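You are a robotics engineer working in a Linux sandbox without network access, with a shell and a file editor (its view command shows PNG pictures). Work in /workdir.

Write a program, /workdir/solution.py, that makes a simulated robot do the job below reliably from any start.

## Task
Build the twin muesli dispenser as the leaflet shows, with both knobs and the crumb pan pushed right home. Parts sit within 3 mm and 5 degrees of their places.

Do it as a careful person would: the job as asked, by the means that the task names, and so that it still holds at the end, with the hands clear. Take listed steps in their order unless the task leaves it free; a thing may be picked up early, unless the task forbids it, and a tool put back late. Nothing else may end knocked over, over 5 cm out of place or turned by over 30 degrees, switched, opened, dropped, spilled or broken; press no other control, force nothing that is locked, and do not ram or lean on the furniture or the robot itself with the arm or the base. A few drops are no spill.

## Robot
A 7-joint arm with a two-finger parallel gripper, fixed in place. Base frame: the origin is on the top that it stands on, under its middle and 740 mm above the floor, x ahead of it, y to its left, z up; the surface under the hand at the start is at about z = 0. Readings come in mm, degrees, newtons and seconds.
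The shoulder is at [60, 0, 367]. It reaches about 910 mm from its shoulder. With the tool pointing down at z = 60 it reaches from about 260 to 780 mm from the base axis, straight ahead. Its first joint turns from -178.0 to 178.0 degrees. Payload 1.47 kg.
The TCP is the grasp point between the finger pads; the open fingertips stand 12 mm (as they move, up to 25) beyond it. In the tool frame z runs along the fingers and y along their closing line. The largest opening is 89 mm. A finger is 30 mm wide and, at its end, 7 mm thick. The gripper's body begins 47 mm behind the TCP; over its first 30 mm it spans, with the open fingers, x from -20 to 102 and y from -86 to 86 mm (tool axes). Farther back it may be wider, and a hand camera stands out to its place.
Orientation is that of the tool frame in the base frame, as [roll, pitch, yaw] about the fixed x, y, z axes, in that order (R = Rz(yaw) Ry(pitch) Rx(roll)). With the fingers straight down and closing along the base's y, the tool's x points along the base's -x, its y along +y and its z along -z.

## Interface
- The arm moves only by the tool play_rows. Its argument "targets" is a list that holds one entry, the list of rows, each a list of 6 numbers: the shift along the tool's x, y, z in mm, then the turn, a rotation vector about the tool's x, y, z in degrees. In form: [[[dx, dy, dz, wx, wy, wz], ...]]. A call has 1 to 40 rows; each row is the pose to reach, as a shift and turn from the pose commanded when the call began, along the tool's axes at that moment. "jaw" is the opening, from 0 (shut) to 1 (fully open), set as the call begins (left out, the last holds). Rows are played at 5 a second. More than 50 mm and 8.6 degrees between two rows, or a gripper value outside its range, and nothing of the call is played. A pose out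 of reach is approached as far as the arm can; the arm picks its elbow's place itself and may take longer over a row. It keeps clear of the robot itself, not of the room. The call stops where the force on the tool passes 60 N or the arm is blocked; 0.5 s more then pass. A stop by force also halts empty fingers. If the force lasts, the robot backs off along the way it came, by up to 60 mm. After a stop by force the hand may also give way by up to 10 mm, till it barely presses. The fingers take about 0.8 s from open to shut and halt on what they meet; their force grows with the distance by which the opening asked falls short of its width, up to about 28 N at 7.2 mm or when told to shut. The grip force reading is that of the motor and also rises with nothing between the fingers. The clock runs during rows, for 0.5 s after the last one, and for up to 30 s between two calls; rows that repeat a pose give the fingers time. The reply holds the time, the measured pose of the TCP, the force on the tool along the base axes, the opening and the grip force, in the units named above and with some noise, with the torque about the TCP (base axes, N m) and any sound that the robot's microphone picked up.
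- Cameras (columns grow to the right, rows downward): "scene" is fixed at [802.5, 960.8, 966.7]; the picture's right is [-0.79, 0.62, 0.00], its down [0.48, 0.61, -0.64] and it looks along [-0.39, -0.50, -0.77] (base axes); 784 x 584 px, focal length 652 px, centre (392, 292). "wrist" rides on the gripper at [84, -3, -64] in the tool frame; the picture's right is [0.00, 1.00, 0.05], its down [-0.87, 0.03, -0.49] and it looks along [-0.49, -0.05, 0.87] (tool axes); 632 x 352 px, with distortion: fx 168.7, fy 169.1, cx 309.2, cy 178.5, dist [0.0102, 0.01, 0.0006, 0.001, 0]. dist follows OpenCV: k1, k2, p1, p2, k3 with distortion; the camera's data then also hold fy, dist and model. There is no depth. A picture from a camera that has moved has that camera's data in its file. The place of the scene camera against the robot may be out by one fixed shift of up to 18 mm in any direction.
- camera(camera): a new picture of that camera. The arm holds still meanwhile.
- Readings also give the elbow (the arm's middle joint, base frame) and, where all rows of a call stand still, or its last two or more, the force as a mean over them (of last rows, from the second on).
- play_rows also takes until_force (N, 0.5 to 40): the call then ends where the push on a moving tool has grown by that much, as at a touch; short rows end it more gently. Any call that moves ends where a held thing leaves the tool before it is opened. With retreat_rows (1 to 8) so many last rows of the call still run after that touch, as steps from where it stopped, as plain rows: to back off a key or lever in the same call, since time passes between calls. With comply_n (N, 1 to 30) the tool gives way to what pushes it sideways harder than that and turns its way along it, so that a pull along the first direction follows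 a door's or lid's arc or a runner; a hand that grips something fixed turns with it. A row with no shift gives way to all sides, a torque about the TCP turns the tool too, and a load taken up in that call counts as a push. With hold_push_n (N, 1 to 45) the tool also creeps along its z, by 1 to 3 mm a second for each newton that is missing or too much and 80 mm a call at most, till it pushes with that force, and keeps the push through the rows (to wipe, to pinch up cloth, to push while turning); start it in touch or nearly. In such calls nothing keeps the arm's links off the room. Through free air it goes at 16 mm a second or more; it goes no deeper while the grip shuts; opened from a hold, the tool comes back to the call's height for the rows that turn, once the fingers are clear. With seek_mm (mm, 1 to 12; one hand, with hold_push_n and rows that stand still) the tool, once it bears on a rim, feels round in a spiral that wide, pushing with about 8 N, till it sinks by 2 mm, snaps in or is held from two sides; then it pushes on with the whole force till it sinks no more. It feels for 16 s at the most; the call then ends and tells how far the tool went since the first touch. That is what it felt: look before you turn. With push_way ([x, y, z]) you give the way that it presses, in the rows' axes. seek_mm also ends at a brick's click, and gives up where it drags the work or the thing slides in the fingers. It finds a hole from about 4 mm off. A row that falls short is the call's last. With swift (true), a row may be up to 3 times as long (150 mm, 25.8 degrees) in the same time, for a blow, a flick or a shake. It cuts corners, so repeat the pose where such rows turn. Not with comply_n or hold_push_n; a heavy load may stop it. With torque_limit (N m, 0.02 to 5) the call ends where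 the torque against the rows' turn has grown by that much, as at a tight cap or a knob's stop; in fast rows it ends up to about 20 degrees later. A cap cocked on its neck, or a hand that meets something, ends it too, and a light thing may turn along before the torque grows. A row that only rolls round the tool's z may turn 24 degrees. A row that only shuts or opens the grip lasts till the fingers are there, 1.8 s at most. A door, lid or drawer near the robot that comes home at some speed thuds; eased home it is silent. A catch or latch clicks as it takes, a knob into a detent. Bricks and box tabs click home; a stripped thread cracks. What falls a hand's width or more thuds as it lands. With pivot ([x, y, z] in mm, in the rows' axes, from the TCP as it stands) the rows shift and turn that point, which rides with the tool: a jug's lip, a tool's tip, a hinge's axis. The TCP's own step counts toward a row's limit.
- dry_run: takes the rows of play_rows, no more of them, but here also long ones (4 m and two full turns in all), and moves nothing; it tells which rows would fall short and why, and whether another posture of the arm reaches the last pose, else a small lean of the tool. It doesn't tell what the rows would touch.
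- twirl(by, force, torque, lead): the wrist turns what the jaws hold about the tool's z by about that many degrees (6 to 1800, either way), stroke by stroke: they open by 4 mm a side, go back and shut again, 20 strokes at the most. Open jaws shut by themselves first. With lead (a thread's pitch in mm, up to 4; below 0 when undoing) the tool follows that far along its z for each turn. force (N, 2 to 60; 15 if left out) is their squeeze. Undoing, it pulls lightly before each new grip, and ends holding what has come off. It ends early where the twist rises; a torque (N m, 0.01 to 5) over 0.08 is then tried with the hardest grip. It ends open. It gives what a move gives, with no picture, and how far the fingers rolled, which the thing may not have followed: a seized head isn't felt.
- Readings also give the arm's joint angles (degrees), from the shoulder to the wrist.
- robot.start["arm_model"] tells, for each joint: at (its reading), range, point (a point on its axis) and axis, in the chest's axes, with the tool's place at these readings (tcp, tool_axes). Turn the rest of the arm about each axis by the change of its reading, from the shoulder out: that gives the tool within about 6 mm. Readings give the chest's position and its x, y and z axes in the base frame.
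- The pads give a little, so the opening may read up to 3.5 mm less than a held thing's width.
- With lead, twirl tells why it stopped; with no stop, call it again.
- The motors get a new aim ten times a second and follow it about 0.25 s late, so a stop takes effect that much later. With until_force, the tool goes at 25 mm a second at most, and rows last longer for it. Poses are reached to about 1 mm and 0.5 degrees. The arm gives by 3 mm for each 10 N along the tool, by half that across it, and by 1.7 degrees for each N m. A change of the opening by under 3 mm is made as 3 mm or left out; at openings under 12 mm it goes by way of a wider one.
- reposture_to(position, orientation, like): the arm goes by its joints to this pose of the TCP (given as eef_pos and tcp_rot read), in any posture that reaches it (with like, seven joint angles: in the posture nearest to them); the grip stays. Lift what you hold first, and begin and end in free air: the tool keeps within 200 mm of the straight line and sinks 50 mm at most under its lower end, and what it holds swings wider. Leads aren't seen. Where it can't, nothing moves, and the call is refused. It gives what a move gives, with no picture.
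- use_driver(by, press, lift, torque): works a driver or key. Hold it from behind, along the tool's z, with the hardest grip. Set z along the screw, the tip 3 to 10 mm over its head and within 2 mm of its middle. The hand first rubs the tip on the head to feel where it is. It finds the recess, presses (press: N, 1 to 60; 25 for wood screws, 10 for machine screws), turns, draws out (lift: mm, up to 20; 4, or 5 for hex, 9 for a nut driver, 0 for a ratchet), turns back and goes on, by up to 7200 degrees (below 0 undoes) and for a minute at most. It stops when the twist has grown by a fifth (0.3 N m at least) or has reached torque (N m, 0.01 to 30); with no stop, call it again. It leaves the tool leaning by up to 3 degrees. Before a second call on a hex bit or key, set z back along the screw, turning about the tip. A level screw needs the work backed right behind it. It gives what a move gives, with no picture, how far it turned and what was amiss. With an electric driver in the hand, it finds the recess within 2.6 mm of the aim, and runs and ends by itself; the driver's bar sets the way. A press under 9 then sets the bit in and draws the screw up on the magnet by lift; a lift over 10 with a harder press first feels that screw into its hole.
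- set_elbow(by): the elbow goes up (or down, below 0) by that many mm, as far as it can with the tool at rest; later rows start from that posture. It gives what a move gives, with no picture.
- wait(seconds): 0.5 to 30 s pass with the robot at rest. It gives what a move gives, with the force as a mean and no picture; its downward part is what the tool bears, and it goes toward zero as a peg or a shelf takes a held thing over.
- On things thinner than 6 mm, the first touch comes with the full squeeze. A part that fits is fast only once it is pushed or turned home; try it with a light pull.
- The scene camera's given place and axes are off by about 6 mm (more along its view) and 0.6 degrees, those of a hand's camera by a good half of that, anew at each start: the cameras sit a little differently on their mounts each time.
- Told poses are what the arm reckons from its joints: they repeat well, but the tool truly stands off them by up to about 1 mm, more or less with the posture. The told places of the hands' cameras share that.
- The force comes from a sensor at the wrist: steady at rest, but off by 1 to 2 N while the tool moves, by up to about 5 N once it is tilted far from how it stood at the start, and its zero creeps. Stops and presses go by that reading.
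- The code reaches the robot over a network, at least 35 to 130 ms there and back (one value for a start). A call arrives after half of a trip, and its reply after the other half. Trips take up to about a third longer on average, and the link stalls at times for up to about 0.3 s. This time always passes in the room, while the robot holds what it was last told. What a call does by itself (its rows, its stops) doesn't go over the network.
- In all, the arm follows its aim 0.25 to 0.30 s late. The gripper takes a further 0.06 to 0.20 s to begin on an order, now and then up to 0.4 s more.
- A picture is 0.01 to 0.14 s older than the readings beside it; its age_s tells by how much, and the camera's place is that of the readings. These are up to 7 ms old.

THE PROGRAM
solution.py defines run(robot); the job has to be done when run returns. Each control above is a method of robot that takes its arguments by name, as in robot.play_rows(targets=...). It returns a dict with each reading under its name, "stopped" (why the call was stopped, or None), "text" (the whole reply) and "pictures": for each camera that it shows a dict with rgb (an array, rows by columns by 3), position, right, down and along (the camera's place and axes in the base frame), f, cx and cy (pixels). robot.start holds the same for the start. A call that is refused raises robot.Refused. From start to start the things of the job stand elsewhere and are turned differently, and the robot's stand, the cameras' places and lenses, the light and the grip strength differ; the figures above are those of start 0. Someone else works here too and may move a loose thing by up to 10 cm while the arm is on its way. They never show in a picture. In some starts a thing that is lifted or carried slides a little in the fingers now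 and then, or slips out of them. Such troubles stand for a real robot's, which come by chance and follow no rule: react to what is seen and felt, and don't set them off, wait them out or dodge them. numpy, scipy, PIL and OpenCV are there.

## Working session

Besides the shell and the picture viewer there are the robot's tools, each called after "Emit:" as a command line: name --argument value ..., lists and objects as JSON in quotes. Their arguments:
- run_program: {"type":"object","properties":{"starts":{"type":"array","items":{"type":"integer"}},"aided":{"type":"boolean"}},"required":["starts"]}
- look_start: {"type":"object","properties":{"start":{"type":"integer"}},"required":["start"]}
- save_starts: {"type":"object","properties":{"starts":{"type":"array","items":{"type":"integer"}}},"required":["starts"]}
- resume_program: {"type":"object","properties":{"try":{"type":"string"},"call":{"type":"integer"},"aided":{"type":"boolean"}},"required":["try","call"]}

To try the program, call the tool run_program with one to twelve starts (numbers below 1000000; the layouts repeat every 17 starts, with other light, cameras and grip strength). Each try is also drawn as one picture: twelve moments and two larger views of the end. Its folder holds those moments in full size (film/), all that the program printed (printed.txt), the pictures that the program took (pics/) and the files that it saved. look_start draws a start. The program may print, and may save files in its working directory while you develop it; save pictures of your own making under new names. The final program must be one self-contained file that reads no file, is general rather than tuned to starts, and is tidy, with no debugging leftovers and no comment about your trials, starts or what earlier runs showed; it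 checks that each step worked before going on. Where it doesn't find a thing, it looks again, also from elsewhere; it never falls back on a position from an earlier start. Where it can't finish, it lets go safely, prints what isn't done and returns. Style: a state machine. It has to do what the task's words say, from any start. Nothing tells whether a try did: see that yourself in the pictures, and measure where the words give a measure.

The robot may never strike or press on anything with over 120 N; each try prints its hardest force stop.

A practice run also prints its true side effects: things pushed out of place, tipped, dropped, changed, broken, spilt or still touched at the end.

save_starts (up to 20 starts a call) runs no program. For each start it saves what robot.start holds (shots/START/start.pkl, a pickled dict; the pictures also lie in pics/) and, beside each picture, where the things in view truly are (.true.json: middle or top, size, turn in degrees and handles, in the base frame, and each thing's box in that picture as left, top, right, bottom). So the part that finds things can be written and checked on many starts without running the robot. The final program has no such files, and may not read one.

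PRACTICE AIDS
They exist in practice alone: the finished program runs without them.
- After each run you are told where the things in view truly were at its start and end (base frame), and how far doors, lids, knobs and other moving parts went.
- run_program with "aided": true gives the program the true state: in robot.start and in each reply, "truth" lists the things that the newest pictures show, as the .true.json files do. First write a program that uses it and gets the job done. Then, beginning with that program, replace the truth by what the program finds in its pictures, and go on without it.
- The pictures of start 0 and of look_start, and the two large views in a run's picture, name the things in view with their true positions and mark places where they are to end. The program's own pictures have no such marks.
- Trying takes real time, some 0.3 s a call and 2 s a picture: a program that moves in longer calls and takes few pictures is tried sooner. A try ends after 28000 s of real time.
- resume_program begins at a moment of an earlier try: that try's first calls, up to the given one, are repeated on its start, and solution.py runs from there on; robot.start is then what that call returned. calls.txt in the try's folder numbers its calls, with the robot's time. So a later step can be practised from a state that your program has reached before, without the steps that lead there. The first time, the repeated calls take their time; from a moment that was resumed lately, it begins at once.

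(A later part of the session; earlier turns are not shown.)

```bash
cd /workdir; cat src/60_job.py
```

```text
# --------------------------------------------------------------------------
# The job
# --------------------------------------------------------------------------

State = enum.Enum("State", "SURVEY SEARCH CHOOSE APPROACH GRASP CARRY LOWER THREAD RELEASE STEADY "
                           "WITHDRAW PUSH CHECK REVISIT RECOVER FINISH DONE")

TOUCH = 2.2  # newtons that tell of a touch
DRAG = 1.0  # a level push of so many newtons may already slide the stand
DROOP = 0.9  # mm by which the tip of a held knob hangs low
GIVE = 0.15  # mm by which the arm gives sideways to each newton
PECKS = (0, 1), (0, -1), (1, 0), (-1, 0), (1, 1), (-1, -1), (1, -1), (-1, 1), (0, 0)  # where a seat is tried
PATIENCE = 7  # troubles with one step before the job is given up


class Job:
    """The state machine.  Each state is a method that returns the next state."""

    def __init__(self, robot):
        self.arm = Arm(robot)
        self.world = World(self.arm.mounts)
        self.strategy = Strategy(self.arm, self.world)
        self.plan = self.part = None
        self.step = None  # None while a part is only moved to a better place
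        self.hold = None  # the tool's pose on the part, while it is held
        self.felt = {}  # by part: how far short of the expected place it came to a stop
        self.views = []  # the pictures since anything was last moved
        self.way_back = []  # poses that lead back to free air, the nearest last
        self.revisits = [step for step in STEPS if step.part.endswith("tag")]  # still to be made
        self.troubles = Counter()  # by the number of parts that were seated
        self.fumbles = self.sweeps = 0  # troubles with the present grip; sweeps of the table

    def run(self):
        state = State.SURVEY
        while state is not State.DONE:
            try:
                state = getattr(self, state.name.lower())()
            except (Stuck, self.arm.robot.Refused) as trouble:
                print(f"{state.name}: {trouble}")
                self.troubles[len(self.world.seated)] += 1
                hopeless = max(self.troubles.values()) > PATIENCE + 3
                state = State.FINISH if hopeless else State.RECOVER

    # ---- what the states share

    @property
    def steps_left(self):
        return [step for step in STEPS if step.label not in self.world.seated]

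    @property
    def goal(self):
        goals = self.world.goals(self.step) if self.step else [self.plan.goal]
        return min(goals, key=lambda goal: apart(goal, self.plan.goal)[1])

    @property
    def target(self):
        """The tool's pose with the held part at its goal."""
        return self.goal @ self.hold

    @property
    def legs(self):
        return self.world.legs(self.step) if self.step else self.plan.put.legs

    @property
    def gripping(self):
        """Whether the opening fits the part, which may at first lie askew between the pads."""
        width, skew = self.plan.grip.width, apart(self.plan.take, self.plan.hold)[1]
        return max(1.2, width - 5) < self.arm.gap < width + 3.5 + 0.7 * skew

    def look(self, *cameras):
        """New pictures, which also tell anew how a held part sits in the hand."""
        if self.hold is None:
            return [self.arm.look(camera) for camera in cameras]
        if not self.gripping:
            raise Stuck(f"the {self.part.name} has slipped")
        self.part.pose = self.arm.pose @ inverse(self.hold)
        views = [self.arm.look(camera) for camera in cameras]
        self.world.follow_held(self.part, views)
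        self.hold = inverse(self.part.pose) @ self.arm.pose
        return views

    def look_down(self, spot, facing, height=HIGH):
        """A picture from above a spot, or from as near to that as the arm gets."""
        chain, planner = self.arm.chain, self.strategy.planner()
        bearing, radius = chain.bearing(spot), np.clip(length((spot - chain.shoulder)[:2]), 290, 660)
        for nearer, side in itertools.product((0, 60 if radius > 450 else -60), (0, -15, 15)):
            cost, ends = planner.viewpoint(chain.around(bearing, radius - nearer, height)
                                           @ turn(z=facing + side - bearing) @ DOWN)
            if cost < 50 and self.route(ends[0][1]):
                self.travel(*ends[0])
                return self.look("wrist")
        return []

    def look_closely(self, thing):
        """Pictures of a thing from two sides."""
        views = []
        for pose, joints in self.strategy.planner().lookouts(thing, 2, self.arm.joints):
            if self.route(joints):
                self.travel(pose, joints)
                views += self.look("wrist")
        return views + self.look("scene")

    def sweep(self):
        """Pictures of the whole table from both cameras, from other places each time."""
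        world, views = self.world, []
        stagger = (0, 70, -70)[self.sweeps % 3]
        height = max(HIGH, *(thing.world(thing.body.corners)[:, 2].max() + 80 for thing in world.built))
        self.sweeps += 1
        self.arm.open_to(WIDEST)
        for facing, spots in ((90, [(-380, -20), (-200, -20), (0, -20), (200, -20)]),
                              (-90, [(100, 130), (400, -60), (200, -130), (-20, -130), (-230, -130), (-430, -80)])):
            for x, y in spots:
                spot = world.stand.world((x + stagger, y - abs(stagger) / 2, 0))
                views += self.look_down(spot, heading(world.stand.pose) + facing, height)
                views += self.look("scene") if abs(x) >= 400 else []
        return views

    def route(self, joints):
        """The stops on the way to a posture, round everything that is known."""
        planner = self.strategy.planner(None if self.hold is None else self.part)
        return planner.route(self.arm.joints, joints, planner.riders(self.arm.gap, self.part, self.hold))

    def travel(self, pose, joints):
        """Goes to a pose in free air."""
        route = self.route(joints)
        if not route:
            raise Stuck("there is no clear way")
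        self.way_back = []
        for stop in route[:-1]:
            self.arm.swing(stop)
        self.arm.swing(joints, pose)

    def close_in(self, visit, contact):
        """Goes gently from free air to a part.  `contact()` gives the tool's pose there, as of the last moment."""
        arm, self.way_back = self.arm, [visit.empty[0]]
        arm.move(shift(*visit.back) @ visit.contact)
        close = shift(*0.7 * visit.back) @ contact()
        self.way_back.append(arm.aim)
        arm.move(close, 10)
        arm.settle(close)
        arm.move_by(-0.7 * visit.back, 4, until_force=5)

    def creep(self, end, way, free, past):
        """Feels along `way` to `past` mm beyond the place `end`, giving way sideways.

        `free` is the force reading without any touch.  Returns how far short of
        `end` the tool was stopped, or None if nothing stopped it.
        """
        arm, rubs, drags = self.arm, 0, 0
        guided = (end - arm.pose[:3, 3]) @ way - 20
        while True:
            push, short = arm.force - free, (end - arm.pose[:3, 3]) @ way
            against, sideways = -push @ way, push - way * (push @ way)
            sideways *= GIVE * (length(sideways) > 0.8)
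            rubs = rubs + 1 if against > TOUCH else 0
            drags = drags + against if against > DRAG and abs(way[2]) < 0.5 else min(3, drags / 2)
            entering = sideways.any() and short > 3
            if rubs > (2 if entering else 0) or drags > (9 if entering else 3):
                return short
            if short < -past:
                return None
            stride = np.clip(short - 1.5, 1.2, 8 if short < guided else 2.2)
            arm.move_by(sideways + (0 if rubs else 1 if against > DRAG or drags > 0.6 else stride) * way)

    def look_ahead(self):
        """A look at the held part and the stand, which must both still be about where the plan has them."""
        views = self.look("wrist", "scene")
        self.world.follow_stand(views)
        if max(apart(self.target, self.plan.put.contact)) > 9:
            raise Stuck("the stand or the part has shifted")
        return views[0]

    def sits(self, part, step, views):
        """Whether the pictures show the part right in its seat."""
        score = self.world.follow_seated(part, step, views)
        distance, angle = misfit(part, self.world.seat(step))
        part.score = score
        return score > World.FAINT and distance < 3.5 and angle < 5

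    # ---- the states

    def survey(self):
        """Finds the stand, and from it how the hand's camera really sits."""
        arm, world, chain = self.arm, self.world, self.arm.chain
        arm.move_by(max(0, HIGH + 20 - arm.pose[2, 3]) * UP, jaw=1.0)
        scene = arm.look("scene")
        centre = scene.eye - scene.told[:3, 2] * scene.eye[2] / scene.told[2, 2]
        radius, views = length((centre - chain.shoulder)[:2]) + 20, []
        for side in (-15, 10, 40, -45, 70, -75):
            spot = chain.around(chain.bearing(centre) + side, radius, 0)
            views += self.look_down(spot[:3, 3], heading(spot))
            if len(views) > 1 and world.find_stand(views, spot[:3, 3]):
                break
        else:
            return State.FINISH
        spot = world.stand.world((-30, -40, 0))
        for side in (-110, 0, 110):
            views += self.look_down(spot, chain.bearing(spot) + side, world.table + 240)
        self.views = views + self.sweep()
        world.calibrate_wrist([view for view in self.views if view.camera == "wrist"])
        return State.SEARCH

    def search(self):
        """Finds whatever is missing, with a closer look where the pictures leave a doubt."""
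        world = self.world
        views, self.views = self.views or self.sweep(), []
        found = world.find_missing(views)
        world.footprints += [thing.world(thing.body.corners) for thing in found if thing.score > World.SURE]
        for thing in found:
            if thing.score < World.SURE:
                closer = self.look_closely(thing)
                world.confirm(thing, closer)
                views += closer[:-1]
        world.find_missing(views)
        world.past = world.past or [view.without(world.things) for view in views]
        missing = [name for name in world.missing() if SHAPES[name].grips]
        if missing and self.troubles[len(world.seated)] < 3:
            raise Stuck(f"not found: {', '.join(missing)}")
        return State.CHOOSE

    def choose(self):
        """Picks the next part, its grip and its way."""
        if not self.steps_left:
            return State.FINISH
        if self.revisits and self.steps_left[0].part == "hopper":
            return State.REVISIT
        plan, self.step = self.strategy.next_move(self.steps_left)
        if not plan:
            name = self.steps_left[0].part
            if self.troubles[len(self.world.seated)] >= 3:
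                return State.FINISH
            for part in self.world.loose(name):  # it may have been misjudged
                self.world.lose(part)
            raise Stuck(f"there is no way to take the {name}")
        self.plan, self.part, self.fumbles = self.strategy.planner(plan.part).lowered(plan), plan.part, 0
        return State.APPROACH

    def approach(self):
        """Brings the open fingers around the part, looking at it again on the way."""
        arm, world, part, pick = self.arm, self.world, self.part, self.plan.pick

        def contact(views):
            if world.follow(part, views) < World.FAINT and len(views) > 1:
                world.lose(part)
                raise Stuck(f"the {part.name} is gone")
            pose = part.pose @ self.plan.take
            if max(apart(pose, pick.contact)) > 6:
                raise Stuck(f"the {part.name} is not where it was")
            return pose

        self.strategy.shunned.append(pick.contact)
        self.travel(*pick.empty)
        arm.open_to(pick.opening)
        views = self.look("wrist", "scene")
        if world.follow_others(part, views):
            raise Stuck("something has been moved")
        contact(views)
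        self.close_in(pick, lambda: contact(self.look("wrist")))
        contact(self.look("wrist"))
        return State.GRASP

    def grasp(self):
        """Shuts the fingers and lifts the part clear."""
        arm, plan = self.arm, self.plan
        if plan.grip.shallow:  # feel for the ground first
            arm.open_to(plan.grip.width + 5)
            free = arm.force
            self.creep(arm.pose[:3, 3], -UP, free, 4)
            arm.move_by((0.5 + 2 * GIVE * (arm.force - free)[2]) * UP)
        arm.open_to(0)
        if not self.gripping:
            arm.open_to(plan.pick.opening)
            raise Stuck(f"the fingers did not close on the {self.part.name}")
        # The pads centre and square the part, but leave it as it is in their own plane.
        off = inverse(self.part.pose @ plan.take) @ arm.pose
        self.hold = plan.hold @ shift(*off[:3, 3] * (1, 0, 1)) @ turn(y=turn_vector(off)[1])
        self.part.views, self.part.askew, self.way_back = [], False, [plan.pick.loaded[0]]
        for leg in plan.pick.legs:
            arm.move_by(leg, 6)
        arm.move(plan.pick.loaded[0], 20)
        return State.CARRY

    def carry(self):
        """Takes the part to just outside its seat."""
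        arm, step, world = self.arm, self.step, self.world
        self.travel(*self.plan.put.loaded)
        views, self.way_back = [self.look_ahead()], [arm.aim]
        for offset in np.cumsum(self.legs, 0)[::-1]:
            arm.move(shift(*offset) @ self.target, 15)
            self.way_back.append(arm.aim)
        views.append(self.look_ahead())
        if step:
            world.follow_stand(views)
            if step.into in world.seated:
                refit(world.seated[step.into], views, world.things, (0.6, 0.6, 0, 0, 0, 0.6), (4, 3, 2, 1.5))
        return State.THREAD if step and step.part == "knob" else State.LOWER

    def lower(self):
        """Feels the part down to its place.  Where it meets a rim, tries a little to each side."""
        arm, step, depth, target = self.arm, self.step, self.legs[0][2], self.target
        arm.settle(shift(z=max(depth - 3, 0.5)) @ target)
        free, slack = arm.force, np.clip(0.23 * depth, 5, 8) if step else 10
        for attempt, (x, y) in enumerate(PECKS):
            short = self.creep(target[:3, 3], -UP, free, 9)
            if step and not step.short and attempt % 4 == 0 and (short or 0) > 0.65 * slack and self.gripping:
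                arm.seek(-UP)
                short = self.creep(target[:3, 3], -UP, free, 9)
            if short is None or not self.gripping:
                break
            if short < slack:
                self.felt[self.part] = short
                arm.move_by(0.5 * UP)
                if step and step.part.endswith("tag"):
                    self.centre(free)
                return State.RELEASE
            arm.move_by(4 * UP)
            arm.settle(shift(*self.world.stand.pose[:3, :3] @ (1.5 * x, -1.5 * y, short + 3)) @ target)
        raise Stuck(f"the {self.part.name} does not go in")

    def thread(self):
        """Feels a knob's shaft into its wheel.  A miss slides the stand, so a look follows each try."""
        arm, world, short = self.arm, self.world, length(self.legs[0]) - 6
        free, rise = arm.force, DROOP + np.clip(self.felt.get(world.seated[self.step.into], 0), -1.5, 2)
        mouth = 43 * self.part.size
        for attempt, (x, z) in enumerate([(0, 0), *PECKS]):
            way, spread = world.stand.pose[:3, 1], 2.4 if short > mouth else 1.3
            arm.settle(shift(*world.stand.pose[:3, :3] @ (spread * x, -short - 3, spread * z + rise)) @ self.target)
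            twistable = np.inf if attempt > 1 or "knob" in world.dropped else mouth
            while 8 < (self.creep(self.target[:3, 3], way, free, 5) or 0) < twistable and self.twist(way, free):
                pass
            arm.move_by(-0.5 * way)
            world.follow_stand(self.look("wrist", "scene"))
            short = self.felt[self.part] = (self.target - arm.pose)[:3, 3] @ way
            if short < 8:
                return State.RELEASE
            arm.move_by(-3.5 * way)
        raise Stuck("the knob does not go in")

    def twist(self, way, free):
        """Rolls a pressed knob to and fro until its flats meet those of the wheel.  Tells whether it went on."""
        def roll(angle):
            axis = shift(*(arm.pose @ inverse(self.hold))[:3, 3])
            arm.move(axis @ turn(*way * angle) @ inverse(axis) @ arm.aim)

        arm, rolled, freed = self.arm, 0, False
        for angle in (8, 16, 24, 32, 16, 0, -8, -16, -24, -32):
            if not freed:
                roll(angle - rolled)
                rolled, eased = angle, (free - arm.force) @ way < DRAG
                freed = eased and self.creep(arm.pose[:3, 3] + 7 * way, way, free, 0) is None
        roll(-rolled)
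        return freed

    def centre(self, free):
        """Feels for both walls of a tag's slot and stops midway, where the tag cannot tip far."""
        arm, back, walls = self.arm, self.world.stand.pose[:3, 1], []
        foot = carry(inverse(arm.pose) @ self.goal, (0, 0, 6))
        arm.inch(0.5 * UP, lambda: (arm.force - free)[2] < 0.8)
        arm.move_by(0.5 * UP)
        for way in (back, -back):
            arm.inch(0.3 * way, lambda: (free - arm.force) @ way > 0.8)
            walls.append(carry(arm.pose, foot) @ back)
        self.walls = walls[:]  # DEV
        for _ in range(5):
            off = np.mean(walls) - carry(arm.pose, foot) @ back
            if abs(off) > 0.2:  # the joints stick in a move this small, so it is made with a hop
                target = shift(*off * back) @ arm.aim
                arm.trace([shift(z=height) @ target for height in (1.5, 1.5, 0)])
                self.walls.append(carry(arm.pose, foot) @ back)  # DEV

    def release(self):
        """Opens the fingers."""
        self.part.pose, self.hold = self.arm.pose @ inverse(self.hold), None
        self.arm.open_to(self.plan.put.opening)
        return State.STEADY if self.step and self.step.part.endswith("tag") else State.WITHDRAW

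    def steady(self):
        """With the open fingers around a tag in its slot, sets it upright again if it has tipped."""
        arm, limit = self.arm, 2.7 if self.step in self.revisits else 4.4
        for _ in range(4):
            if abs(self.world.sway(self.part, self.step, *self.look("wrist"))) < limit:
                break
            free = arm.force
            arm.open_to(0)
            with contextlib.suppress(Stuck):
                self.centre(free)
            arm.open_to(self.plan.put.opening)
        return State.WITHDRAW

    def withdraw(self):
        """Draws the open fingers away."""
        arm, put, step = self.arm, self.plan.put, self.step
        self.way_back = [put.empty[0]]
        arm.move_by(put.back, 10)
        self.views = self.look("wrist")
        arm.move(put.empty[0])
        if step and step.part in PUSH_POINTS and (step.short or self.felt[self.part] > 1.5):
            return State.PUSH
        return State.CHECK

    def push(self):
        """Pushes the pan or a knob home with the shut fingertips."""
        arm, part, world = self.arm, self.part, self.world
        world.follow_stand(self.views)
        way = world.stand.pose[:3, 1]
        home = part.at(world.seat(self.step)).world(PUSH_POINTS[part.name])
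        stroke = max(1, (home - part.world(PUSH_POINTS[part.name])) @ way) * way
        push = self.strategy.planner(part).push(home - stroke, stroke)
        if not push:
            return State.CHECK
        arm.open_to(0)
        self.travel(*push.empty)
        self.way_back = [push.empty[0]]
        arm.move(shift(*push.back) @ push.contact, 15)
        self.way_back.append(arm.aim)
        self.creep(push.contact[:3, 3] + stroke, way, arm.force, 5)
        arm.move(self.way_back.pop(), 10)
        self.views = self.look("wrist")
        arm.move(push.empty[0])
        return State.CHECK

    def check(self):
        """Makes sure that the part sits right; if it does not, it counts as loose again."""
        world, part, step = self.world, self.part, self.step
        self.views += self.look("wrist", "scene")
        if not step:
            part.pose = self.plan.goal
            world.follow(part, self.views)
            self.troubles[len(world.seated)] += 0.5
            return State.RECOVER
        world.follow_stand(self.views)
        if self.sits(part, step, self.views) or self.sits(part, step, self.views + self.look_closely(part)):
            part.pose, part.views, world.seated[step.label] = world.seat(step), [], part
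            return State.CHOOSE
        return self.mend()

    def revisit(self):
        """Brings the open fingers around a tag again, since fitting the knobs may have shaken it."""
        arm, self.step = self.arm, self.revisits.pop()
        self.part = tag = self.world.seated[self.step.label]
        plan = self.strategy.planner(tag).transfer(tag, [tag.pose], self.world.legs(self.step), [])
        if not plan:
            return State.CHOOSE
        self.plan = plan
        self.travel(*plan.put.empty)
        arm.open_to(plan.put.opening)
        self.world.follow_stand(self.look("wrist", "scene"))
        if max(apart(tag.pose, plan.goal)) > 4:
            raise Stuck("the stand has shifted")
        self.close_in(plan.put, lambda: tag.pose @ plan.hold)
        return State.STEADY

    def mend(self):
        """The state that sees to a part that does not sit right."""
        world, part = self.world, self.part
        print(f"the {self.step.label} does not sit right")
        self.troubles[len(world.seated)] += 1
        off = (part.middle - part.at(world.seat(self.step)).middle) @ world.stand.pose[:3, :3]
        if part.score < World.FAINT:
            world.lose(part)
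        elif part.name in PUSH_POINTS and length(off[::2]) < 4 and self.troubles[len(world.seated)] < 4:
            return State.PUSH
        part.askew = True
        return State.RECOVER

    def recover(self):
        """Backs out into free air, and decides how to go on."""
        arm, world = self.arm, self.world
        weary = self.troubles[len(world.seated)] > PATIENCE
        self.views = []
        if self.hold is not None:
            arm.open_to(0)
            if not self.gripping:
                if self.way_back and self.step and apart(arm.pose, self.plan.put.contact)[0] < 60:
                    return State.RELEASE
                self.hold = None
                world.lose(self.part)
        while self.way_back:
            arm.move(self.way_back.pop(), 10)
        if self.hold is not None:
            return self.carry_on(weary)
        if weary:
            return State.FINISH
        if not world.scene_known:
            return State.SURVEY
        return State.SEARCH if any(SHAPES[name].grips for name in world.missing()) else State.CHOOSE

    def carry_on(self, weary):
        """Plans anew where the held part goes: to its seat, or else back to where it was."""
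        plan, planner = self.plan, self.strategy.planner(self.part)
        self.fumbles += 1
        put = planner.visit(self.part.at(self.goal), self.hold, plan.grip.width, self.legs)
        if not put or weary or self.fumbles > 2:
            plan, self.step = plan._replace(goal=plan.pick.contact @ inverse(plan.take)), None
            put = planner.visit(self.part.at(plan.goal), self.hold, plan.grip.width, plan.pick.legs) or plan.pick
        self.plan = plan._replace(put=put)
        return State.CARRY

    def finish(self):
        """Sets down what is still held, takes the hand clear, and tells how far the job got."""
        arm = self.arm
        if self.hold is not None:
            with contextlib.suppress(Stuck):
                arm.move_by((self.world.table - arm.pose[2, 3]) * UP, 5, until_force=4)
            with contextlib.suppress(Stuck):
                arm.open_to(self.plan.pick.opening)
                arm.move_by(-STAND_OFF * arm.pose[:3, 2], 10)
        with contextlib.suppress(Stuck):
            arm.move_by(60 * UP, 5, until_force=8)
        if self.steps_left:
            print("Not fitted:", ", ".join(step.label for step in self.steps_left))
        else:
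            print("The dispenser is built.")
        return State.DONE


def run(robot):
    Job(robot).run()
```

```bash
cd /workdir; cat src/50_plan.py; cat src/40_arm.py
```

```text
# --------------------------------------------------------------------------
# Planning grasps and paths
# --------------------------------------------------------------------------

UP = np.array([0.0, 0.0, 1.0])
OVER_ALL = 180  # above this height, the hand passes over any loose thing
HIGH = 340  # and from this one it looks over the table
STAND_OFF = 55  # from here the hand takes its last look at a part

# How the hand comes to a part and leaves it.  `back` leads the empty hand away,
# `legs` the loaded one; `empty` and `loaded` are the (pose, joints) at their free ends.
Visit = namedtuple("Visit", "cost contact opening back legs empty loaded")
Plan = namedtuple("Plan", "cost part goal grip take hold pick put")


def cost_of(plan):
    return plan.cost if plan else 1000.0


def lean(pose):
    """The tool's angle from straight down."""
    return np.degrees(np.arccos(np.clip(-pose[2, 2], -1, 1)))


def hand_room(body, poses, points):
    """The least distance, up to 10 mm, between the points and the hand at these poses."""
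    room = 10.0
    for pose in poses:
        local = carry(inverse(pose), points)
        local = local[((local > body.corners.min(0) - room) & (local < body.corners.max(0) + room)).all(1)]
        near = sum(((local > solid.min(0) - room) & (local < solid.max(0) + room)).all(1)
                   for solid in body.solids)
        room = body.distance(local[near > 0]).min(initial=room)
        if room < 0:
            break
    return room


def to_segment(points, a, b):
    share = np.clip(np.sum((points - a) * (b - a), -1) / length(b - a) ** 2, 0, 1)
    return length(points - a - share[..., None] * (b - a))


class Planner:
    """Plans among a fixed set of obstacles."""

    PEDESTAL_SKIN = PEDESTAL.body.skin(10)

    def __init__(self, arm, things, table):
        self.chain, self.lens, self.things, self.table = arm.chain, arm.lens, things, table
        self.points = np.vstack([self.PEDESTAL_SKIN] + [thing.world(thing.shape.bounds) for thing in things])
        self.tree = cKDTree(self.points, balanced_tree=False)
        self.visits = {}  # those that have been worked out so far

    def hand_room(self, poses, gap):
        body = hand_body(round(gap), self.lens)
        lowest = min(carry(pose, body.corners)[:, 2].min() for pose in poses)
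        near = self.points[length(self.points - poses[0][:3, 3]) < 380]
        return min(lowest - self.table + 1.5, hand_room(body, poses, near))

    def room(self, points, limit):
        """The least distance, up to the limit, from the points to any obstacle."""
        points = points.reshape(-1, 3)
        return min(limit, self.tree.query(points, distance_upper_bound=limit)[0].min(),
                   points[:, 2].min() - self.table)

    def arm_room(self, joints, riders):
        """The room around the limbs in these postures, and between them and what rides on the tool."""
        limbs, shoulder = self.chain.limbs(joints), self.chain.shoulder
        rooms = [self.room(np.linspace(a, b, 7), radius + 40) - radius for a, b, radius in limbs]
        riders = self.riding(joints, thinned(riders, 200))
        rooms.append(to_segment(riders, shoulder * (1, 1, 0), shoulder).min() - 55)
        rooms.append(to_segment(riders, shoulder, limbs[0][1][:, None]).min() - 45)
        return min(rooms)

    def riding(self, joints, points):
        tools = self.chain.place(joints)[0]
        return points @ tools[:, :3, :3].swapaxes(1, 2) + tools[:, None, :3, 3]

    def riders(self, gap, part, hold):
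        """Points of the hand and of the part that it holds, if any, in the tool's frame."""
        load = [] if hold is None else [part.at(inverse(hold)).world(thinned(part.shape.skin, 300))]
        return np.vstack([hand_skin(round(gap), self.lens), *load])

    def route(self, start, end, riders):
        """Postures that lead safely from one to the other."""
        def room(joints):
            points = self.riding(joints, riders)
            return min(self.room(points, 40), self.arm_room(joints, riders),
                       30 + points[..., 2].min() - lowest)

        lowest = min(self.table + OVER_ALL, self.riding(np.array([start, end]), riders)[..., 2].min() - 10)
        at_ends = room(np.array([start, end]))
        best, enough = (min(4, at_ends - 3), None), min(28, at_ends - 3)
        for stops in self.detours(start, end):
            stops = [start, *stops, end]
            least = min(room(np.linspace(a, b, int(np.abs(b - a) @ (4, 4, 2, 3, 1, 2, 1) / 11) + 2))
                        for a, b in zip(stops, stops[1:]))
            if least > best[0]:
                best = least, stops[1:]
                if least >= enough:
                    break
        return best[1]

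    def detours(self, start, end):
        """Ever higher stops between two postures."""
        yield []
        for height in (260, 340, 420, 500, 580):
            stops = []
            for joints in (start, end):
                pose = self.chain.place(joints)[0]
                radius = np.clip(length((pose[:3, 3] - self.chain.shoulder)[:2]), 320, 600)
                pose[:3, 3] = self.chain.around(self.chain.bearing(pose[:3, 3]), radius,
                                                max(height, pose[2, 3]))[:3, 3]
                raised, reached = self.chain.solve(pose, joints)
                if reached:
                    stops.append(raised)
                    yield [raised]
            yield stops
        for arch in ((-5, 0, 115, 0, 70), (-5, 0, 95, 0, 90), (5, 0, 65, 0, 110)):
            stops = [np.array([joints[0], *arch, joints[6]]) for joints in (start, end)]
            yield from ([stops[0]], [stops[1]], stops)

    def posture(self, contact, paths, gap):
        """The best posture at `contact` that can follow all the paths: its cost, and where each ends."""
        best, riders = (np.inf, None), hand_skin(round(gap), self.lens)
        for joints in self.chain.postures(contact):
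            cost, ends, passed = self.chain.strain(joints), [], [joints]
            for path, least in paths:
                postures = self.chain.follow(path, joints) if cost < best[0] else []
                if len(postures) < least:
                    break
                cost += 3 * (len(path) - len(postures))
                ends.append((path[len(postures) - 1], postures[-1]))
                passed += postures
            else:
                room = self.arm_room(np.array(passed), riders)
                cost += 0.06 * max(0, 30 - room) ** 2
                if room > 5 and cost < best[0]:
                    best = cost, ends
        return best

    def viewpoint(self, pose):
        """The same for the open hand at one pose."""
        return self.posture(pose, [([pose], 1)], WIDEST)

    @staticmethod
    def way_out(contact, legs, rise):
        """Poses that lead from a contact along some legs and then up, and how many of them are a must."""
        path = [contact]
        for leg in legs:
            path += between(path[-1], shift(*leg) @ path[-1], 14)
        return path[1:] + between(path[-1], shift(z=rise) @ path[-1], 28), len(path)

    def lift(self, part):
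        """The legs along which a part comes clear: straight up, or else out from under something."""
        skin = part.world(thinned(part.shape.skin, 300))
        near = [thing for thing in [PEDESTAL, *self.things]
                if length((thing.middle - part.middle)[:2]) < thing.body.radius + part.body.radius + 100]
        options = [np.array([30 * UP])] + [np.array([rise * UP, turn(z=heading(part.pose) + angle)[:3, 0] * reach])
                                           for reach in (25, 60, 120) for rise in (12, 0.5) for angle in range(0, 360, 45)]
        for legs in options:
            points = np.vstack([skin + pose[:3, 3] for pose in self.way_out(SAME, [*legs, 150 * UP], 1)[0]])
            if all(thing.body.distance(thing.local(points)).min() > -2.5 for thing in near):
                return legs
        return options[0]

    def visit(self, part, grasp, width, legs):
        """How to take or leave the part where it is.  With it, the hand moves along the legs."""
        contact = part.pose @ grasp
        if not self.chain.postures(contact):
            return None
        loaded = self.way_out(contact, legs, max(45, OVER_ALL + self.table - part.foot - legs[:, 2].sum()))
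        room = self.hand_room([contact] + loaded[0], width)
        if room < 1.5:
            return None
        options, skin = [], part.world(part.shape.skin)
        for (spare, cost), back in itertools.product(((20, 0), (13, 3), (7, 10), (30, 5)), (-contact[:3, 2], UP)):
            opening, back = min(width + spare, WIDEST), back * STAND_OFF
            empty = self.way_out(contact, [back], max(30, OVER_ALL + 20 + self.table - contact[2, 3] - back[2]))
            poses = [contact] + empty[0]
            if hand_room(hand_body(round(opening), self.lens), poses[:5], skin) > 2.5:
                least = min(room, self.hand_room(poses, opening))
                if least > 1.5:
                    options.append((cost + max(0, 7 - least) ** 2, opening, back, empty))
                if least >= min(room, 7):
                    break
        for cost, opening, back, empty in sorted(options, key=lambda option: option[0]):
            strain, ends = self.posture(contact, (empty, loaded), opening)
            if ends:
                return Visit(cost + strain, contact, opening, back, legs, *ends)
        return None

    @staticmethod
    def grasps(part, skews):
        """Each way to grip the part as it lies: (cost, grip, tool pose to take it, to hold it).

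        The poses are in the part's frame.  They differ where the pads come at it
        askew, so that it turns square to them as it is lifted.
        """
        found = {}
        for grip, twin, angle, flip, skew in itertools.product(
                part.shape.grips, part.shape.twins, range(-180, 180, 15), (SAME, HALF_TURN), skews):
            frame = part.at(twin).frame(grip.frame) @ turn(y=angle) @ shift(x=12 * grip.shallow * np.sign(angle)) @ flip
            if lean(part.pose @ frame) < 65 and not (grip.shallow and skew):
                grip = grip._replace(width=grip.width * part.size)
                for rank, bite in enumerate(grip.bites):
                    depth = shift(z=bite * part.size - fingertip(grip.width))
                    take = frame @ turn(x=skew) @ depth
                    found[tuple(take.round(2).flat)] = grip.cost + 8 * rank + 2 * abs(skew), grip, take, frame @ depth
        return found.values()

    def transfer(self, part, goals, legs, shunned, skews=(0,)):
        """The best plan that takes the part to one of the goals, avoiding the shunned tool poses."""
        def unease(pose):
            repeats = sum(max(apart(pose, other)) < 5 for other in shunned)
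            return (lean(pose) / 11) ** 2 + 15 * max(0, -pose[2, 0]) + 40 * repeats

        def visit(pose, grasp, width, way):
            key = tuple(np.concatenate([pose @ grasp, part.at(pose).middle, way], axis=None).round(2))
            if key not in self.visits:
                self.visits[key] = self.visit(part.at(pose), grasp, width, way)
            return self.visits[key]

        options, best, lift = [], None, self.lift(part)
        for cost, grip, take, hold in self.grasps(part, skews):
            cost += unease(part.pose @ take)
            for goal in goals:
                if lean(goal @ hold) < 80:
                    blind = 30 * max(0, -(goal @ hold)[:2, 0] @ unit(legs[0])[:2])
                    options.append((cost + unease(goal @ hold) + blind, goal, grip, take, hold))
        for cost, goal, grip, take, hold in sorted(options, key=lambda option: option[0]):
            if cost + 3 >= cost_of(best):
                break
            pick = visit(part.pose, take, grip.width, lift)
            put = cost + cost_of(pick) < cost_of(best) and visit(goal, hold, grip.width, legs)
            if cost + cost_of(pick) + cost_of(put) < cost_of(best):
                best = Plan(cost + pick.cost + put.cost, part, goal, grip, take, hold, pick, put)
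        return best

    def lowered(self, plan):
        """The same plan with the part carried no higher than its way calls for."""
        def at_height(visit, height):
            pose = shift(z=height - visit.loaded[0][2, 3]) @ visit.loaded[0]
            return visit._replace(loaded=(pose, self.chain.solve(pose, visit.loaded[1])[0]))

        def room(joints):
            return min(self.room(self.riding(joints, riders), 40), self.arm_room(joints, riders))

        visits, riders = (plan.pick, plan.put), self.riders(plan.grip.width, plan.part, plan.hold)
        for height in np.arange(max(visit.contact[2, 3] + visit.legs[:, 2].sum() for visit in visits) + 12,
                                min(visit.loaded[0][2, 3] for visit in visits) - 50, 20):
            pick, put = (at_height(visit, height) for visit in visits)
            joints = np.linspace(pick.loaded[1], put.loaded[1], 60)
            if room(joints) > np.clip(room(joints[[0, -1]]) - 2, 20, 30):
                return plan._replace(pick=pick, put=put)
        return plan

    def push(self, point, stroke):
        """How the shut fingertips can come to a point and push it on by a level stroke."""
        way, options = unit(stroke), []
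        for side, tilt, roll in itertools.product((0, -20, 20, -40, 40), (10, 20, 30, 45, 60), (0, 90, 180, 270)):
            tool = turn(z=np.degrees(np.arctan2(way[1], way[0])) + side) @ turn(y=-tilt) @ DOWN @ turn(z=roll)
            corners = carry(tool, np.vstack(finger_solids(0)))
            foremost = corners[corners @ way > (corners @ way).max() - 0.1].mean(0)
            if foremost @ tool[:3, 2] > fingertip(0) - 5:
                options.append((abs(side) + tilt / 2, shift(*point - foremost) @ tool))
        best = None
        for cost, contact in sorted(options, key=lambda option: option[0]):
            ahead = between(contact, shift(*stroke) @ contact, 14)
            empty = self.way_out(contact, [-15 * way], max(60, OVER_ALL + 20 + self.table - contact[2, 3]))
            room = self.hand_room(ahead + [contact] + empty[0], 0) if cost < cost_of(best) else 0
            if room > 3:
                strain, ends = self.posture(contact, (empty, (ahead, len(ahead))), 0)
                cost += strain + max(0, 9 - room) ** 2
                if cost < cost_of(best):
                    best = Visit(cost, contact, 0, -15 * way, [stroke], *ends)
        return best

    def lookouts(self, subject, count, joints):
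        """(Pose, joints) for close looks at a thing from different sides."""
        options, chosen, point = [], [], subject.middle
        others = [thing for thing in self.things if thing is not subject and not thing.shape.clear]
        for side, distance, roll in itertools.product(range(0, 360, 30), (170, 250, 320), (0, 90, -90, 180)):
            sight = shift(*point) @ turn(z=side) @ turn(y=33) @ shift(z=distance) @ DOWN
            pose = sight @ turn(z=roll) @ turn(y=18) @ shift(*np.negative(self.lens))
            hand = carry(pose, hand_skin(round(WIDEST), self.lens))
            if (hand[:, 2].min() > self.table + OVER_ALL and self.room(hand, 40) > 35
                    and not any(thing.hides(point[None] + 25 * UP, sight[:3, 3]) for thing in others)):
                cost, ends = self.viewpoint(pose)
                if ends:
                    options.append((cost + distance / 4, side, ends[0]))
        while options and len(chosen) < count:
            _, side, end = min(options, key=lambda option: (
                option[0] + np.abs(option[2][1] - joints).max() / 15
                + sum(max(0, 100 - abs(wrap(option[1] - other))) for other, _ in chosen)))
            chosen.append((side, end))
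            joints = end[1]
        return [end for _, end in chosen]


class Strategy:
    """Decides which part is moved next, and where to."""

    EASY, HARD = 68, 160  # costs of plans

    def __init__(self, arm, world):
        self.arm, self.world = arm, world
        self.shunned = []  # tool poses at which something went wrong
        self.cleared = []  # poses of parts that will stay within reach

    def planner(self, without=None, things=None):
        things = [thing for thing in things or self.world.things if thing is not without]
        return Planner(self.arm, things, self.world.table)

    def fitting(self, part, step, planner, skews=(0,)):
        return planner.transfer(part, self.world.goals(step), self.world.legs(step), self.shunned, skews)

    def at_its_turn(self, part, step):
        """A planner for the time when all else up to this kind of part is fitted."""
        last = max(k for k, other in enumerate(STEPS) if other.part == part.name)
        fitted = [Thing(other.part, self.world.seat(other), part.size)
                  for other in STEPS[:last + 1] if other is not step]
        gone = {thing.name for thing in fitted} - {part.name}
        return self.planner(part, fitted + [thing for thing in self.world.things if thing.name not in gone])

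    def parking_spots(self, part, planner):
        """Some spots where the part, lying as it does, has room and is easy to reach."""
        radius = length((part.world(part.body.corners) - part.middle)[:, :2]).max()
        spots = self.world.free_spots(radius)
        room = np.minimum(cKDTree(planner.points[:, :2]).query(spots[:, :2])[0] - radius, 90)
        worth = room - np.abs(length((spots - self.arm.chain.shoulder)[:, :2]) - 430) / 4
        chosen = []
        for k in np.argsort(-worth):
            if room[k] > 12 and all(length(spots[k] - spot) > 90 for spot in chosen):
                chosen.append(spots[k])
        return chosen[:4]

    def parking(self, part, step, limits):
        """A plan that sets the part down where its step will cost less than the first limit that can be met."""
        now, later = self.planner(part), self.at_its_turn(part, step)
        for limit, rest in itertools.product(limits, part.shape.rests):
            for spot in self.parking_spots(part.at(rest), now):
                parked = [part.at(shift(*spot) @ pose) for pose in resting_turns(part, rest, 45)]
                goals = [thing.pose @ twin for thing in parked
                         if cost_of(self.fitting(thing, step, later)) < limit for twin in part.shape.twins]
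                plan = now.transfer(part, goals, self.world.legs(None), self.shunned, (0, -15, 15))
                if plan:
                    return plan
        return None

    def next_move(self, steps):
        """The next plan with its step; without one if it only moves a part to a better place."""
        for step in steps if "crumb pan" in self.world.seated else []:
            for part in self.world.loose(step.part) if step.part in ("hopper", "lid") else []:
                if step.part != steps[0].part and not any(max(apart(part.pose, pose)) < 12 for pose in self.cleared):
                    self.cleared.append(part.pose)
                    if cost_of(self.fitting(part, step, self.at_its_turn(part, step))) > self.EASY:
                        plan = self.parking(part, step, [self.EASY])
                        if plan:
                            return plan, None

        due, parts = [step for step in steps if step.part == steps[0].part], self.world.loose(steps[0].part)
        if not parts:
            return None, None
        plans = [[self.fitting(part, step, planner) for step in due]
                 for part, planner in zip(parts, map(self.planner, parts))]
        pairings = [[(plans[k][j], due[j]) for k, j in zip(order, range(len(due)))]
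                    for order in itertools.permutations(range(len(parts)))]
        pairing = min(pairings, key=lambda pairs: sum(cost_of(plan) for plan, _ in pairs))
        plan, step = min(pairing, key=lambda pair: cost_of(pair[0]))
        if plan:
            return plan, step
        return next((move for move in self.makeshifts(parts, steps) if move[0]), (None, None))

    def makeshifts(self, parts, steps):
        """Moves for parts that do not fit as they lie: setting one down anew, taking it askew, making room."""
        for part in parts:
            yield self.parking(part, steps[0], [self.EASY, self.HARD]), None
        for part in parts:
            yield self.fitting(part, steps[0], self.planner(part), (-15, 15, -30, 30)), steps[0]
        for other, step in {other: step for step in steps for other in self.world.loose(step.part)}.items():
            if other not in parts and any(length(part.middle - other.middle) < 200 for part in parts):
                yield self.parking(other, step, [self.EASY]), None
# --------------------------------------------------------------------------
# Moving the arm
# --------------------------------------------------------------------------

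class Stuck(Exception):
    """A move that cannot be made, or was cut short."""


def pose_of(reply):
    pose = shift(*reply["eef_pos"])
    pose[:3, :3] = Rotation.from_euler("xyz", reply["tcp_rot"], degrees=True).as_matrix()
    return pose


class Arm:
    """The robot's controls.  `pose` is where the tool is, `aim` where it was told to be."""

    def __init__(self, robot):
        self.robot = robot
        self.take(robot.start, pose_of(robot.start))
        self.chain = Chain(robot.start)
        lens = carry(inverse(self.pose), robot.start["pictures"]["wrist"]["position"])
        self.lens = tuple(lens.round())
        self.mounts = {"wrist": np.eye(4), "scene": np.eye(4)}

    def take(self, reply, aim):
        """Keeps a call's readings, and raises Stuck if it did not get to its aim."""
        self.pose, self.joints = pose_of(reply), np.array(reply["joint angles"], float)
        self.gap, self.force = reply["finger_gap"], np.array(reply["force"], float)
        self.aim = aim
        if reply["stopped"] or max(apart(aim, self.pose)) > 8:
            self.aim = self.pose
            raise Stuck(reply["stopped"] or "the arm fell short")

    def rows(self, poses):
        steps = [inverse(self.aim) @ pose for pose in poses]
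        return [[step[:3, 3].tolist() + turn_vector(step).tolist() for step in steps]]

    def trace(self, poses, **options):
        """Goes through the poses, one a row."""
        poses = poses + poses[-1:]
        for first in range(0, len(poses), 40):
            batch = poses[first:first + 40]
            self.take(self.robot.play_rows(targets=self.rows(batch), **options), batch[-1])

    def move(self, target, step=30.0, **options):
        """Goes straight to the target, `step` mm a row."""
        self.trace(between(self.aim, target, step), **options)

    def move_by(self, offset, step=30.0, **options):
        self.move(shift(*offset) @ self.aim, step, **options)

    def inch(self, offset, arrived):
        """Repeats a tiny step, a limited number of times, until `arrived()` holds."""
        for _ in range(16):
            if not arrived():
                self.move_by(offset)

    def settle(self, target):
        """Goes the last bit to the target, making up for the play in the joints."""
        for _ in range(3):
            if max(apart(target, self.pose)) > 0.35:
                self.move(target @ inverse(self.pose) @ self.aim, 6)

    def swing(self, joints, pose=None):
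        """Goes by the joints to a posture, in legs that are short enough to be foreseen."""
        pose = self.chain.place(joints)[0] if pose is None else pose
        stops, last = [(joints, pose)], self.joints
        while stops:
            joints, pose = stops[-1]
            stride = np.abs((joints - last) / (55, 55, 55, 55, 60, 60, 130)).max()
            if stride < 1:
                angles = Rotation.from_matrix(pose[:3, :3]).as_euler("xyz", degrees=True)
                try:
                    self.take(self.robot.reposture_to(position=pose[:3, 3].tolist(),
                                                      orientation=angles.tolist(), like=joints.tolist()), pose)
                    last = stops.pop()[0]
                    continue
                except self.robot.Refused:
                    if stride < 0.15:
                        self.move(pose)
                        last = stops.pop()[0]
                        continue
            halfway = (joints + last) / 2
            stops.append((halfway, self.chain.place(halfway)[0]))

    def seek(self, way):
        """Presses lightly along `way` and feels round until the held part sinks in."""
        reply = self.robot.play_rows(targets=self.rows([self.aim] * 3), hold_push_n=5, seek_mm=4,
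                                     push_way=(way @ self.aim[:3, :3]).tolist())
        self.take({**reply, "stopped": None}, pose_of(reply))

    def open_to(self, gap):
        """Sets the opening and waits for the fingers."""
        self.trace([self.aim] * 5, jaw=float(np.clip(gap / WIDEST, 0, 1)))

    def look(self, camera):
        """A new picture, with the parts of the robot that may be in its way."""
        parts = [Thing("hand", self.pose, body=hand_body(round(self.gap))), PEDESTAL]
        limbs = [rod(self.chain.shoulder * (1, 1, 0.4), self.chain.shoulder, 65)]
        if camera == "scene":
            parts[0].body = hand_body(round(self.gap), self.lens)
            limbs += [rod(*limb) for limb in self.chain.limbs(self.joints)]
        parts.append(Thing("arm", SAME, body=Body(limbs)))
        return View(self.robot.camera(camera=camera)["pictures"][camera], camera, self.mounts, parts)
```

```bash
cd /workdir; cat t_refind.py; cat t_drops.py; cat x_drop.py; cat x_log.py
```

```text
"""t_refind.py RUN N name : repeat the search that ended at call N"""
from rp import *
def setup(run,N,name):
    R=Replay(run); ns=[n for n in R.shots if n<=N]; k=len(ns)
    while R.shots[ns[k-1]]['state']=='search': k-=1
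    ns=ns[k:]; w,_=R.world(ns[0]); w.scene_known=True; w.dropped={name}
    w0,_=R.world(next(n for n,x in R.shots.items() if x['state']=='approach')); w.past=[R.view(n).without(w0.things) for n,x in R.shots.items() if x['state']=='survey']
    sweep=[n for n in ns if len(R.shots[n]['things'])==len(w.things)]
    T=[t for n in ns for t in R.shots[n]['truth'] or [] if NAMES.get(t['name'],t['name'])==name and all(length(o.middle-t['centre'])>8 for o in w.named(name))]
    return R,w,[R.view(n) for n in sweep[:13]],T[0] if T else None
if __name__=='__main__':
    name=sys.argv[3]; R,w,V,T=setup(sys.argv[1],int(sys.argv[2]),name); print(T); f=w.find_missing(V); print([(t.name,t.middle,round(t.score,2),t.askew) for t in f],np.round(w.log,2))
    p=Thing(name,shift(*T['centre']-SHAPES[name].body.middle)); B=best_views(p,V,w.things,6); mont([patch(v,p,300,1.3) for v in B],3,'v/a.png')
"""repeat every search after a drop"""
from t_refind import *
import re
k=0
for f in sorted(sum([glob.glob(f'runs/{a}*/log.txt') for a in sys.argv[2:]],[])):
    name=None; lost=False
    for l in open(f):
        m=re.search(r'== (?:park |left |right |crumb )?(.*) cost',l)
        if m: name=m[1]; lost=False
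        if re.match(r'DROP|\w+: .*left the tool',l): lost=True
        m=re.match(r'#(\d+) search>',l)
        if m and lost:
            lost=False; k+=1
            if str(k%2) not in sys.argv[1]: continue
            R,w,V,T=setup(f[5:-8],int(m[1]),name)
            if not T: print(f[5:-8],m[1],name,'gone'); continue
            t0=time.process_time(); F=w.find_missing(V)
            print(f[5:-8],m[1],name,'tilt',T['tilt'],'foot %.0f'%(T['foot_top_z'][0]-w.table),[f"{length(t.middle-T['centre']):.0f}mm {lean(t.pose@DOWN):.0f}° {'askew'*bool(t.askew)}" for t in F],np.round(w.log,2),'%.0fs'%(time.process_time()-t0),flush=True)
# ---- DEV: drop parts on the lift or on the way
DROPS=dict(pan=3,tag=1,chute=0,wheel=0,knob=0,hopper=1,lid=2); STOP_AT='chute'; _done=Counter(); _grasp=Job.grasp; _rng=[]
def grasp(s):
    r=_grasp(s); a=s.arm
    if not _rng: _rng.append(np.random.default_rng(int(a.robot.start['pictures']['scene']['rgb'].sum())))
    g=_rng[0]
    if _done[s.part.name]<DROPS[s.part.name.split()[-1]] and abs(a.pose[2,1])<.4:
        _done[s.part.name]+=1; u=g.uniform(-.4,.6)
        if u>0:
            to=s.route(s.plan.put.loaded[1])[0]; u*=min(1,300/max(1,length((a.chain.place(to)[0]-a.pose)[:3,3]))); a.swing(a.joints+u*(to-a.joints)); s.way_back=[]
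        a.open_to(min(WIDEST,a.gap+14)); a.open_to(0); print('# DROP'); print('DROP '+s.part.name,) if 0 else _print('DROP',file=_log); raise Stuck('dropped')
    return r
Job.grasp=grasp
_choose=Job.choose
Job.choose=lambda s: State.DONE if s.steps_left and s.steps_left[0].part==STOP_AT else _choose(s)
# ---- DEV logging
import pickle,re,time
np.set_printoptions(precision=1,suppress=True,linewidth=200)
_print=print; _log=open('log.txt','w',buffering=1)
def print(*a):
    _print(*a,file=_log)
    if str(a[0])[:1] not in '# ' and 'dropped' not in a[0]: _print(*a)
LOG=dict(shots=[]); J=[None,'']
NAMES={'crumb pan':'pan','paddle wheel':'wheel','portion knob':'knob','hopper lid':'lid','dispenser stand':'stand','parts rest':'rest','hopper holder':'holder'}
def six(T): return np.r_[T[:3,3],turn_vector(T)]
class Spy:
    def __init__(s,r): s.r=r; s.start=r.start; s.Refused=r.Refused; s.n=0
    def __getattr__(s,k):
        def f(**a):
            j=J[0]
            try: o=getattr(s.r,k)(**a); s.n+=1
            except s.Refused as e: print("    refused",k,e,j.arm.joints.round(),np.round(a.get("like",0))); raise
            if k=='camera':
                w=j.world; arm=j.arm
                LOG['shots'].append(dict(n=s.n,cam=a['camera'],state=J[1],pose=arm.pose,joints=arm.joints,gap=arm.gap,truth=o.get('truth'),hold=j.hold,step=j.step and j.step.label,
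                    part=w.things.index(j.part) if j.part in w.things else None,things=[(t.name,t.pose,t.size) for t in w.things],mounts=dict(arm.mounts),seated={k:w.things.index(t) for k,t in w.seated.items()}))
            else:
                extra={x:o[x] for x in o if x not in ('stopped','text','clock','eef_pos','tcp_rot','force','wrist_torque','finger_gap','grip_force','joint angles','elbow','truth','pictures','chest position','chest axes') and 'mean' not in x and 'joints allow' not in x and 'stopped in' not in x and 'played' not in x}
                if o['stopped'] or extra: print(f'    #{s.n} {k}',(o['stopped'] or '')[:70],extra or '','F',o.get('force'))
            return o
        return f
NOTE=[]
def true_thing(t,size):
    n=NAMES.get(t['name'],t['name'])
    if n not in SHAPES: return None
    R=turn(z=t['yaw'])
    if n=='leaflet': size=t['size'][0]/443
    if n=='hopper' and t['tilt']>45:
        h=t['foot_top_z'][1]-t['foot_top_z'][0]; R=R@(turn(x=-90) if h<98*size else turn(y=90))
    if n=='holder' and t['tilt']>100: R=R@DOWN
    return Thing(n,shift(*t['centre'])@R@shift(*-SHAPES[n].body.middle*size),size)
def judge(w):
    T=[t for x in LOG['shots'][-40 if J[1]=='search' else -2:] for t in x['truth'] or [] if 'centre' in t]; o=[]
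    for t in w.things:
        d=min([length(t.middle-x['centre']) for x in T if NAMES.get(x['name'],x['name'])==t.name]+[999])
        if d>4 and t.name not in('leaflet','holder') or t.score<.5 and t.shape.grips and J[1]=='search': o.append(f"{t.name}:{d:.0f}mm|{t.score*100:.0f}")
    return ' '.join(o)+f' missing {w.missing()}'
def f1(v): return ','.join(f'{round(float(x),1)+0:g}' if abs(x)<9.9 else f'{x:.0f}' for x in v)
def spy_state(name):
    f=getattr(Job,name)
    def g(s):
        J[:]=s,name; t=time.process_time(); a=s.arm; x=''; r=None
        try: r=f(s); return r
        finally:
            if name=='choose' and s.plan and r==State.APPROACH: x=f"== {s.step.label if s.step else 'park '+s.part.name} cost {s.plan.cost:.0f} w{s.plan.grip.width:.0f} lean {lean(s.plan.pick.contact):.0f},{lean(s.plan.put.contact):.0f}"
            if name=='search' or name=='approach' and not r: x=judge(s.world)
            if name=='grasp': x=f"gap {a.gap}"
            if name=='insert' and s.hold is not None: x=f"off {f1(((a.pose@inverse(s.hold))-s.goal)[:3,3]@s.world.stand.pose[:3,:3])}"
            print(f"#{a.robot.n} {name}>{r and r.name[:4]} {x} "+' '.join(NOTE)+(f" cpu{time.process_time()-t:.0f}" if time.process_time()-t>6 else '')); NOTE.clear()
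            if name in('check','recover','survey','search'): LOG['start']=a.robot.start; pickle.dump(LOG,open('log.pkl','wb'))
    setattr(Job,name,g)
def spy_fit(name):
    f=getattr(World,name)
    def g(s,*a,**k):
        t=s.stand if 'stand' in name else a[0]; p=s.seat(a[1]) if 'seat' in name else t.pose; m=t.at(p).middle; r=f(s,*a,**k)
        R=J[0].arm.pose[:3,:3] if 'held' in name else s.stand.pose[:3,:3]
        if 'held' in name: t=t.at(s.seen)
        q=min((t.pose@w for w in t.shape.twins),key=lambda q:apart(p,q)[1])
        d=np.r_[(t.middle-m)@R,turn_vector(q@inverse(p))@R]
        NOTE.append(f"{name[7:] or t.name[:4]}[{f1(d[[0,2,4]] if 'held' in name else d if 'seat' in name else d[[0,1,5]])}|{float(r)*100:.0f}]"); return r
    setattr(World,name,g)
for _s in ('follow','follow_held','follow_stand','follow_seated'): spy_fit(_s)
_creep=Job.creep
def creep(s,end,way,free,*x,**kw):
    a=s.arm; take=a.take; tr=[]; R=s.world.stand.pose[:3,:3]
    def t(*k): take(*k); tr.append(np.r_[(a.pose[:3,3]-end)@R,(a.force-free)@R])
    a.take=t; r='?'
    try: r=_creep(s,end,way,free,*x,**kw); return r
    finally:
        del a.take; LOG.setdefault('creeps',[]).append((a.robot.n,s.step and s.step.label,np.array(tr)))
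        if tr: NOTE.append(f"creep({f1([r]) if isinstance(r,float) else r} Fmax {f1(abs(np.array(tr))[:,3:].max(0))})")
Job.creep=creep
for _s in State:
    if hasattr(Job,_s.name.lower()): spy_state(_s.name.lower())
def final(j):
    import resource
    T=j.arm.robot.r.camera(camera='scene').get('truth') or []; w=j.world; o=[]
    T=T+[t for x in LOG['shots'][-6:] for t in x['truth'] or []]
    st=[t for t in T if 'stand' in t['name']]
    if st:
        S=shift(*st[0]['centre']-w.stand.middle)@w.stand.pose
        for s in [s for s in STEPS if s.label in w.seated]:
            m=Thing(s.part,w.stand.at(S).frame(s.seat),w.stand.size).middle
            c=[t for t in T if NAMES.get(t['name'],t['name'])==s.part]
            if not c: o.append(s.label+' unseen'); continue
            t=min(c,key=lambda t:length(m-t['centre'])); d=(t['centre']-m)@S[:3,:3]; a=(t['yaw']-st[0]['yaw']+90)%180-90; tl=(t['tilt']+45)%90-45
            if length(d)>2.4 or abs(a)>2 or abs(tl)>2: o.append(f"{s.label}[{f1(d)};{a:.0f},{tl:.0f}]")
    print('END',*o,'mem',resource.getrusage(resource.RUSAGE_SELF).ru_maxrss//1000)
_sway=World.sway
def sway(s,t,*a):
    r=_sway(s,t,*a); NOTE.append(f"sway {r:.1f}/{[x['tilt'] for x in LOG['shots'][-1]['truth'] or [] if x['name']==t.name]}"); return r
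World.sway=sway
_centre=Job.centre
def centre(s,f):
    _centre(s,f); NOTE.append(f"centre({f1(np.array(s.walls)-np.mean(s.walls[:2]))})")
Job.centre=centre
_seek=Arm.seek
def seek(s,way):
    p=s.pose; _seek(s,way); NOTE.append(f"SEEK({f1((s.pose-p)[:3,3])})")
Arm.seek=seek
def run(robot):
    try: Job(Spy(robot)).run()
    finally:
        try: final(J[0])
        except Exception as e: print('judge failed',repr(e))
        LOG['start']=robot.start; pickle.dump(LOG,open('log.pkl','wb'))
```

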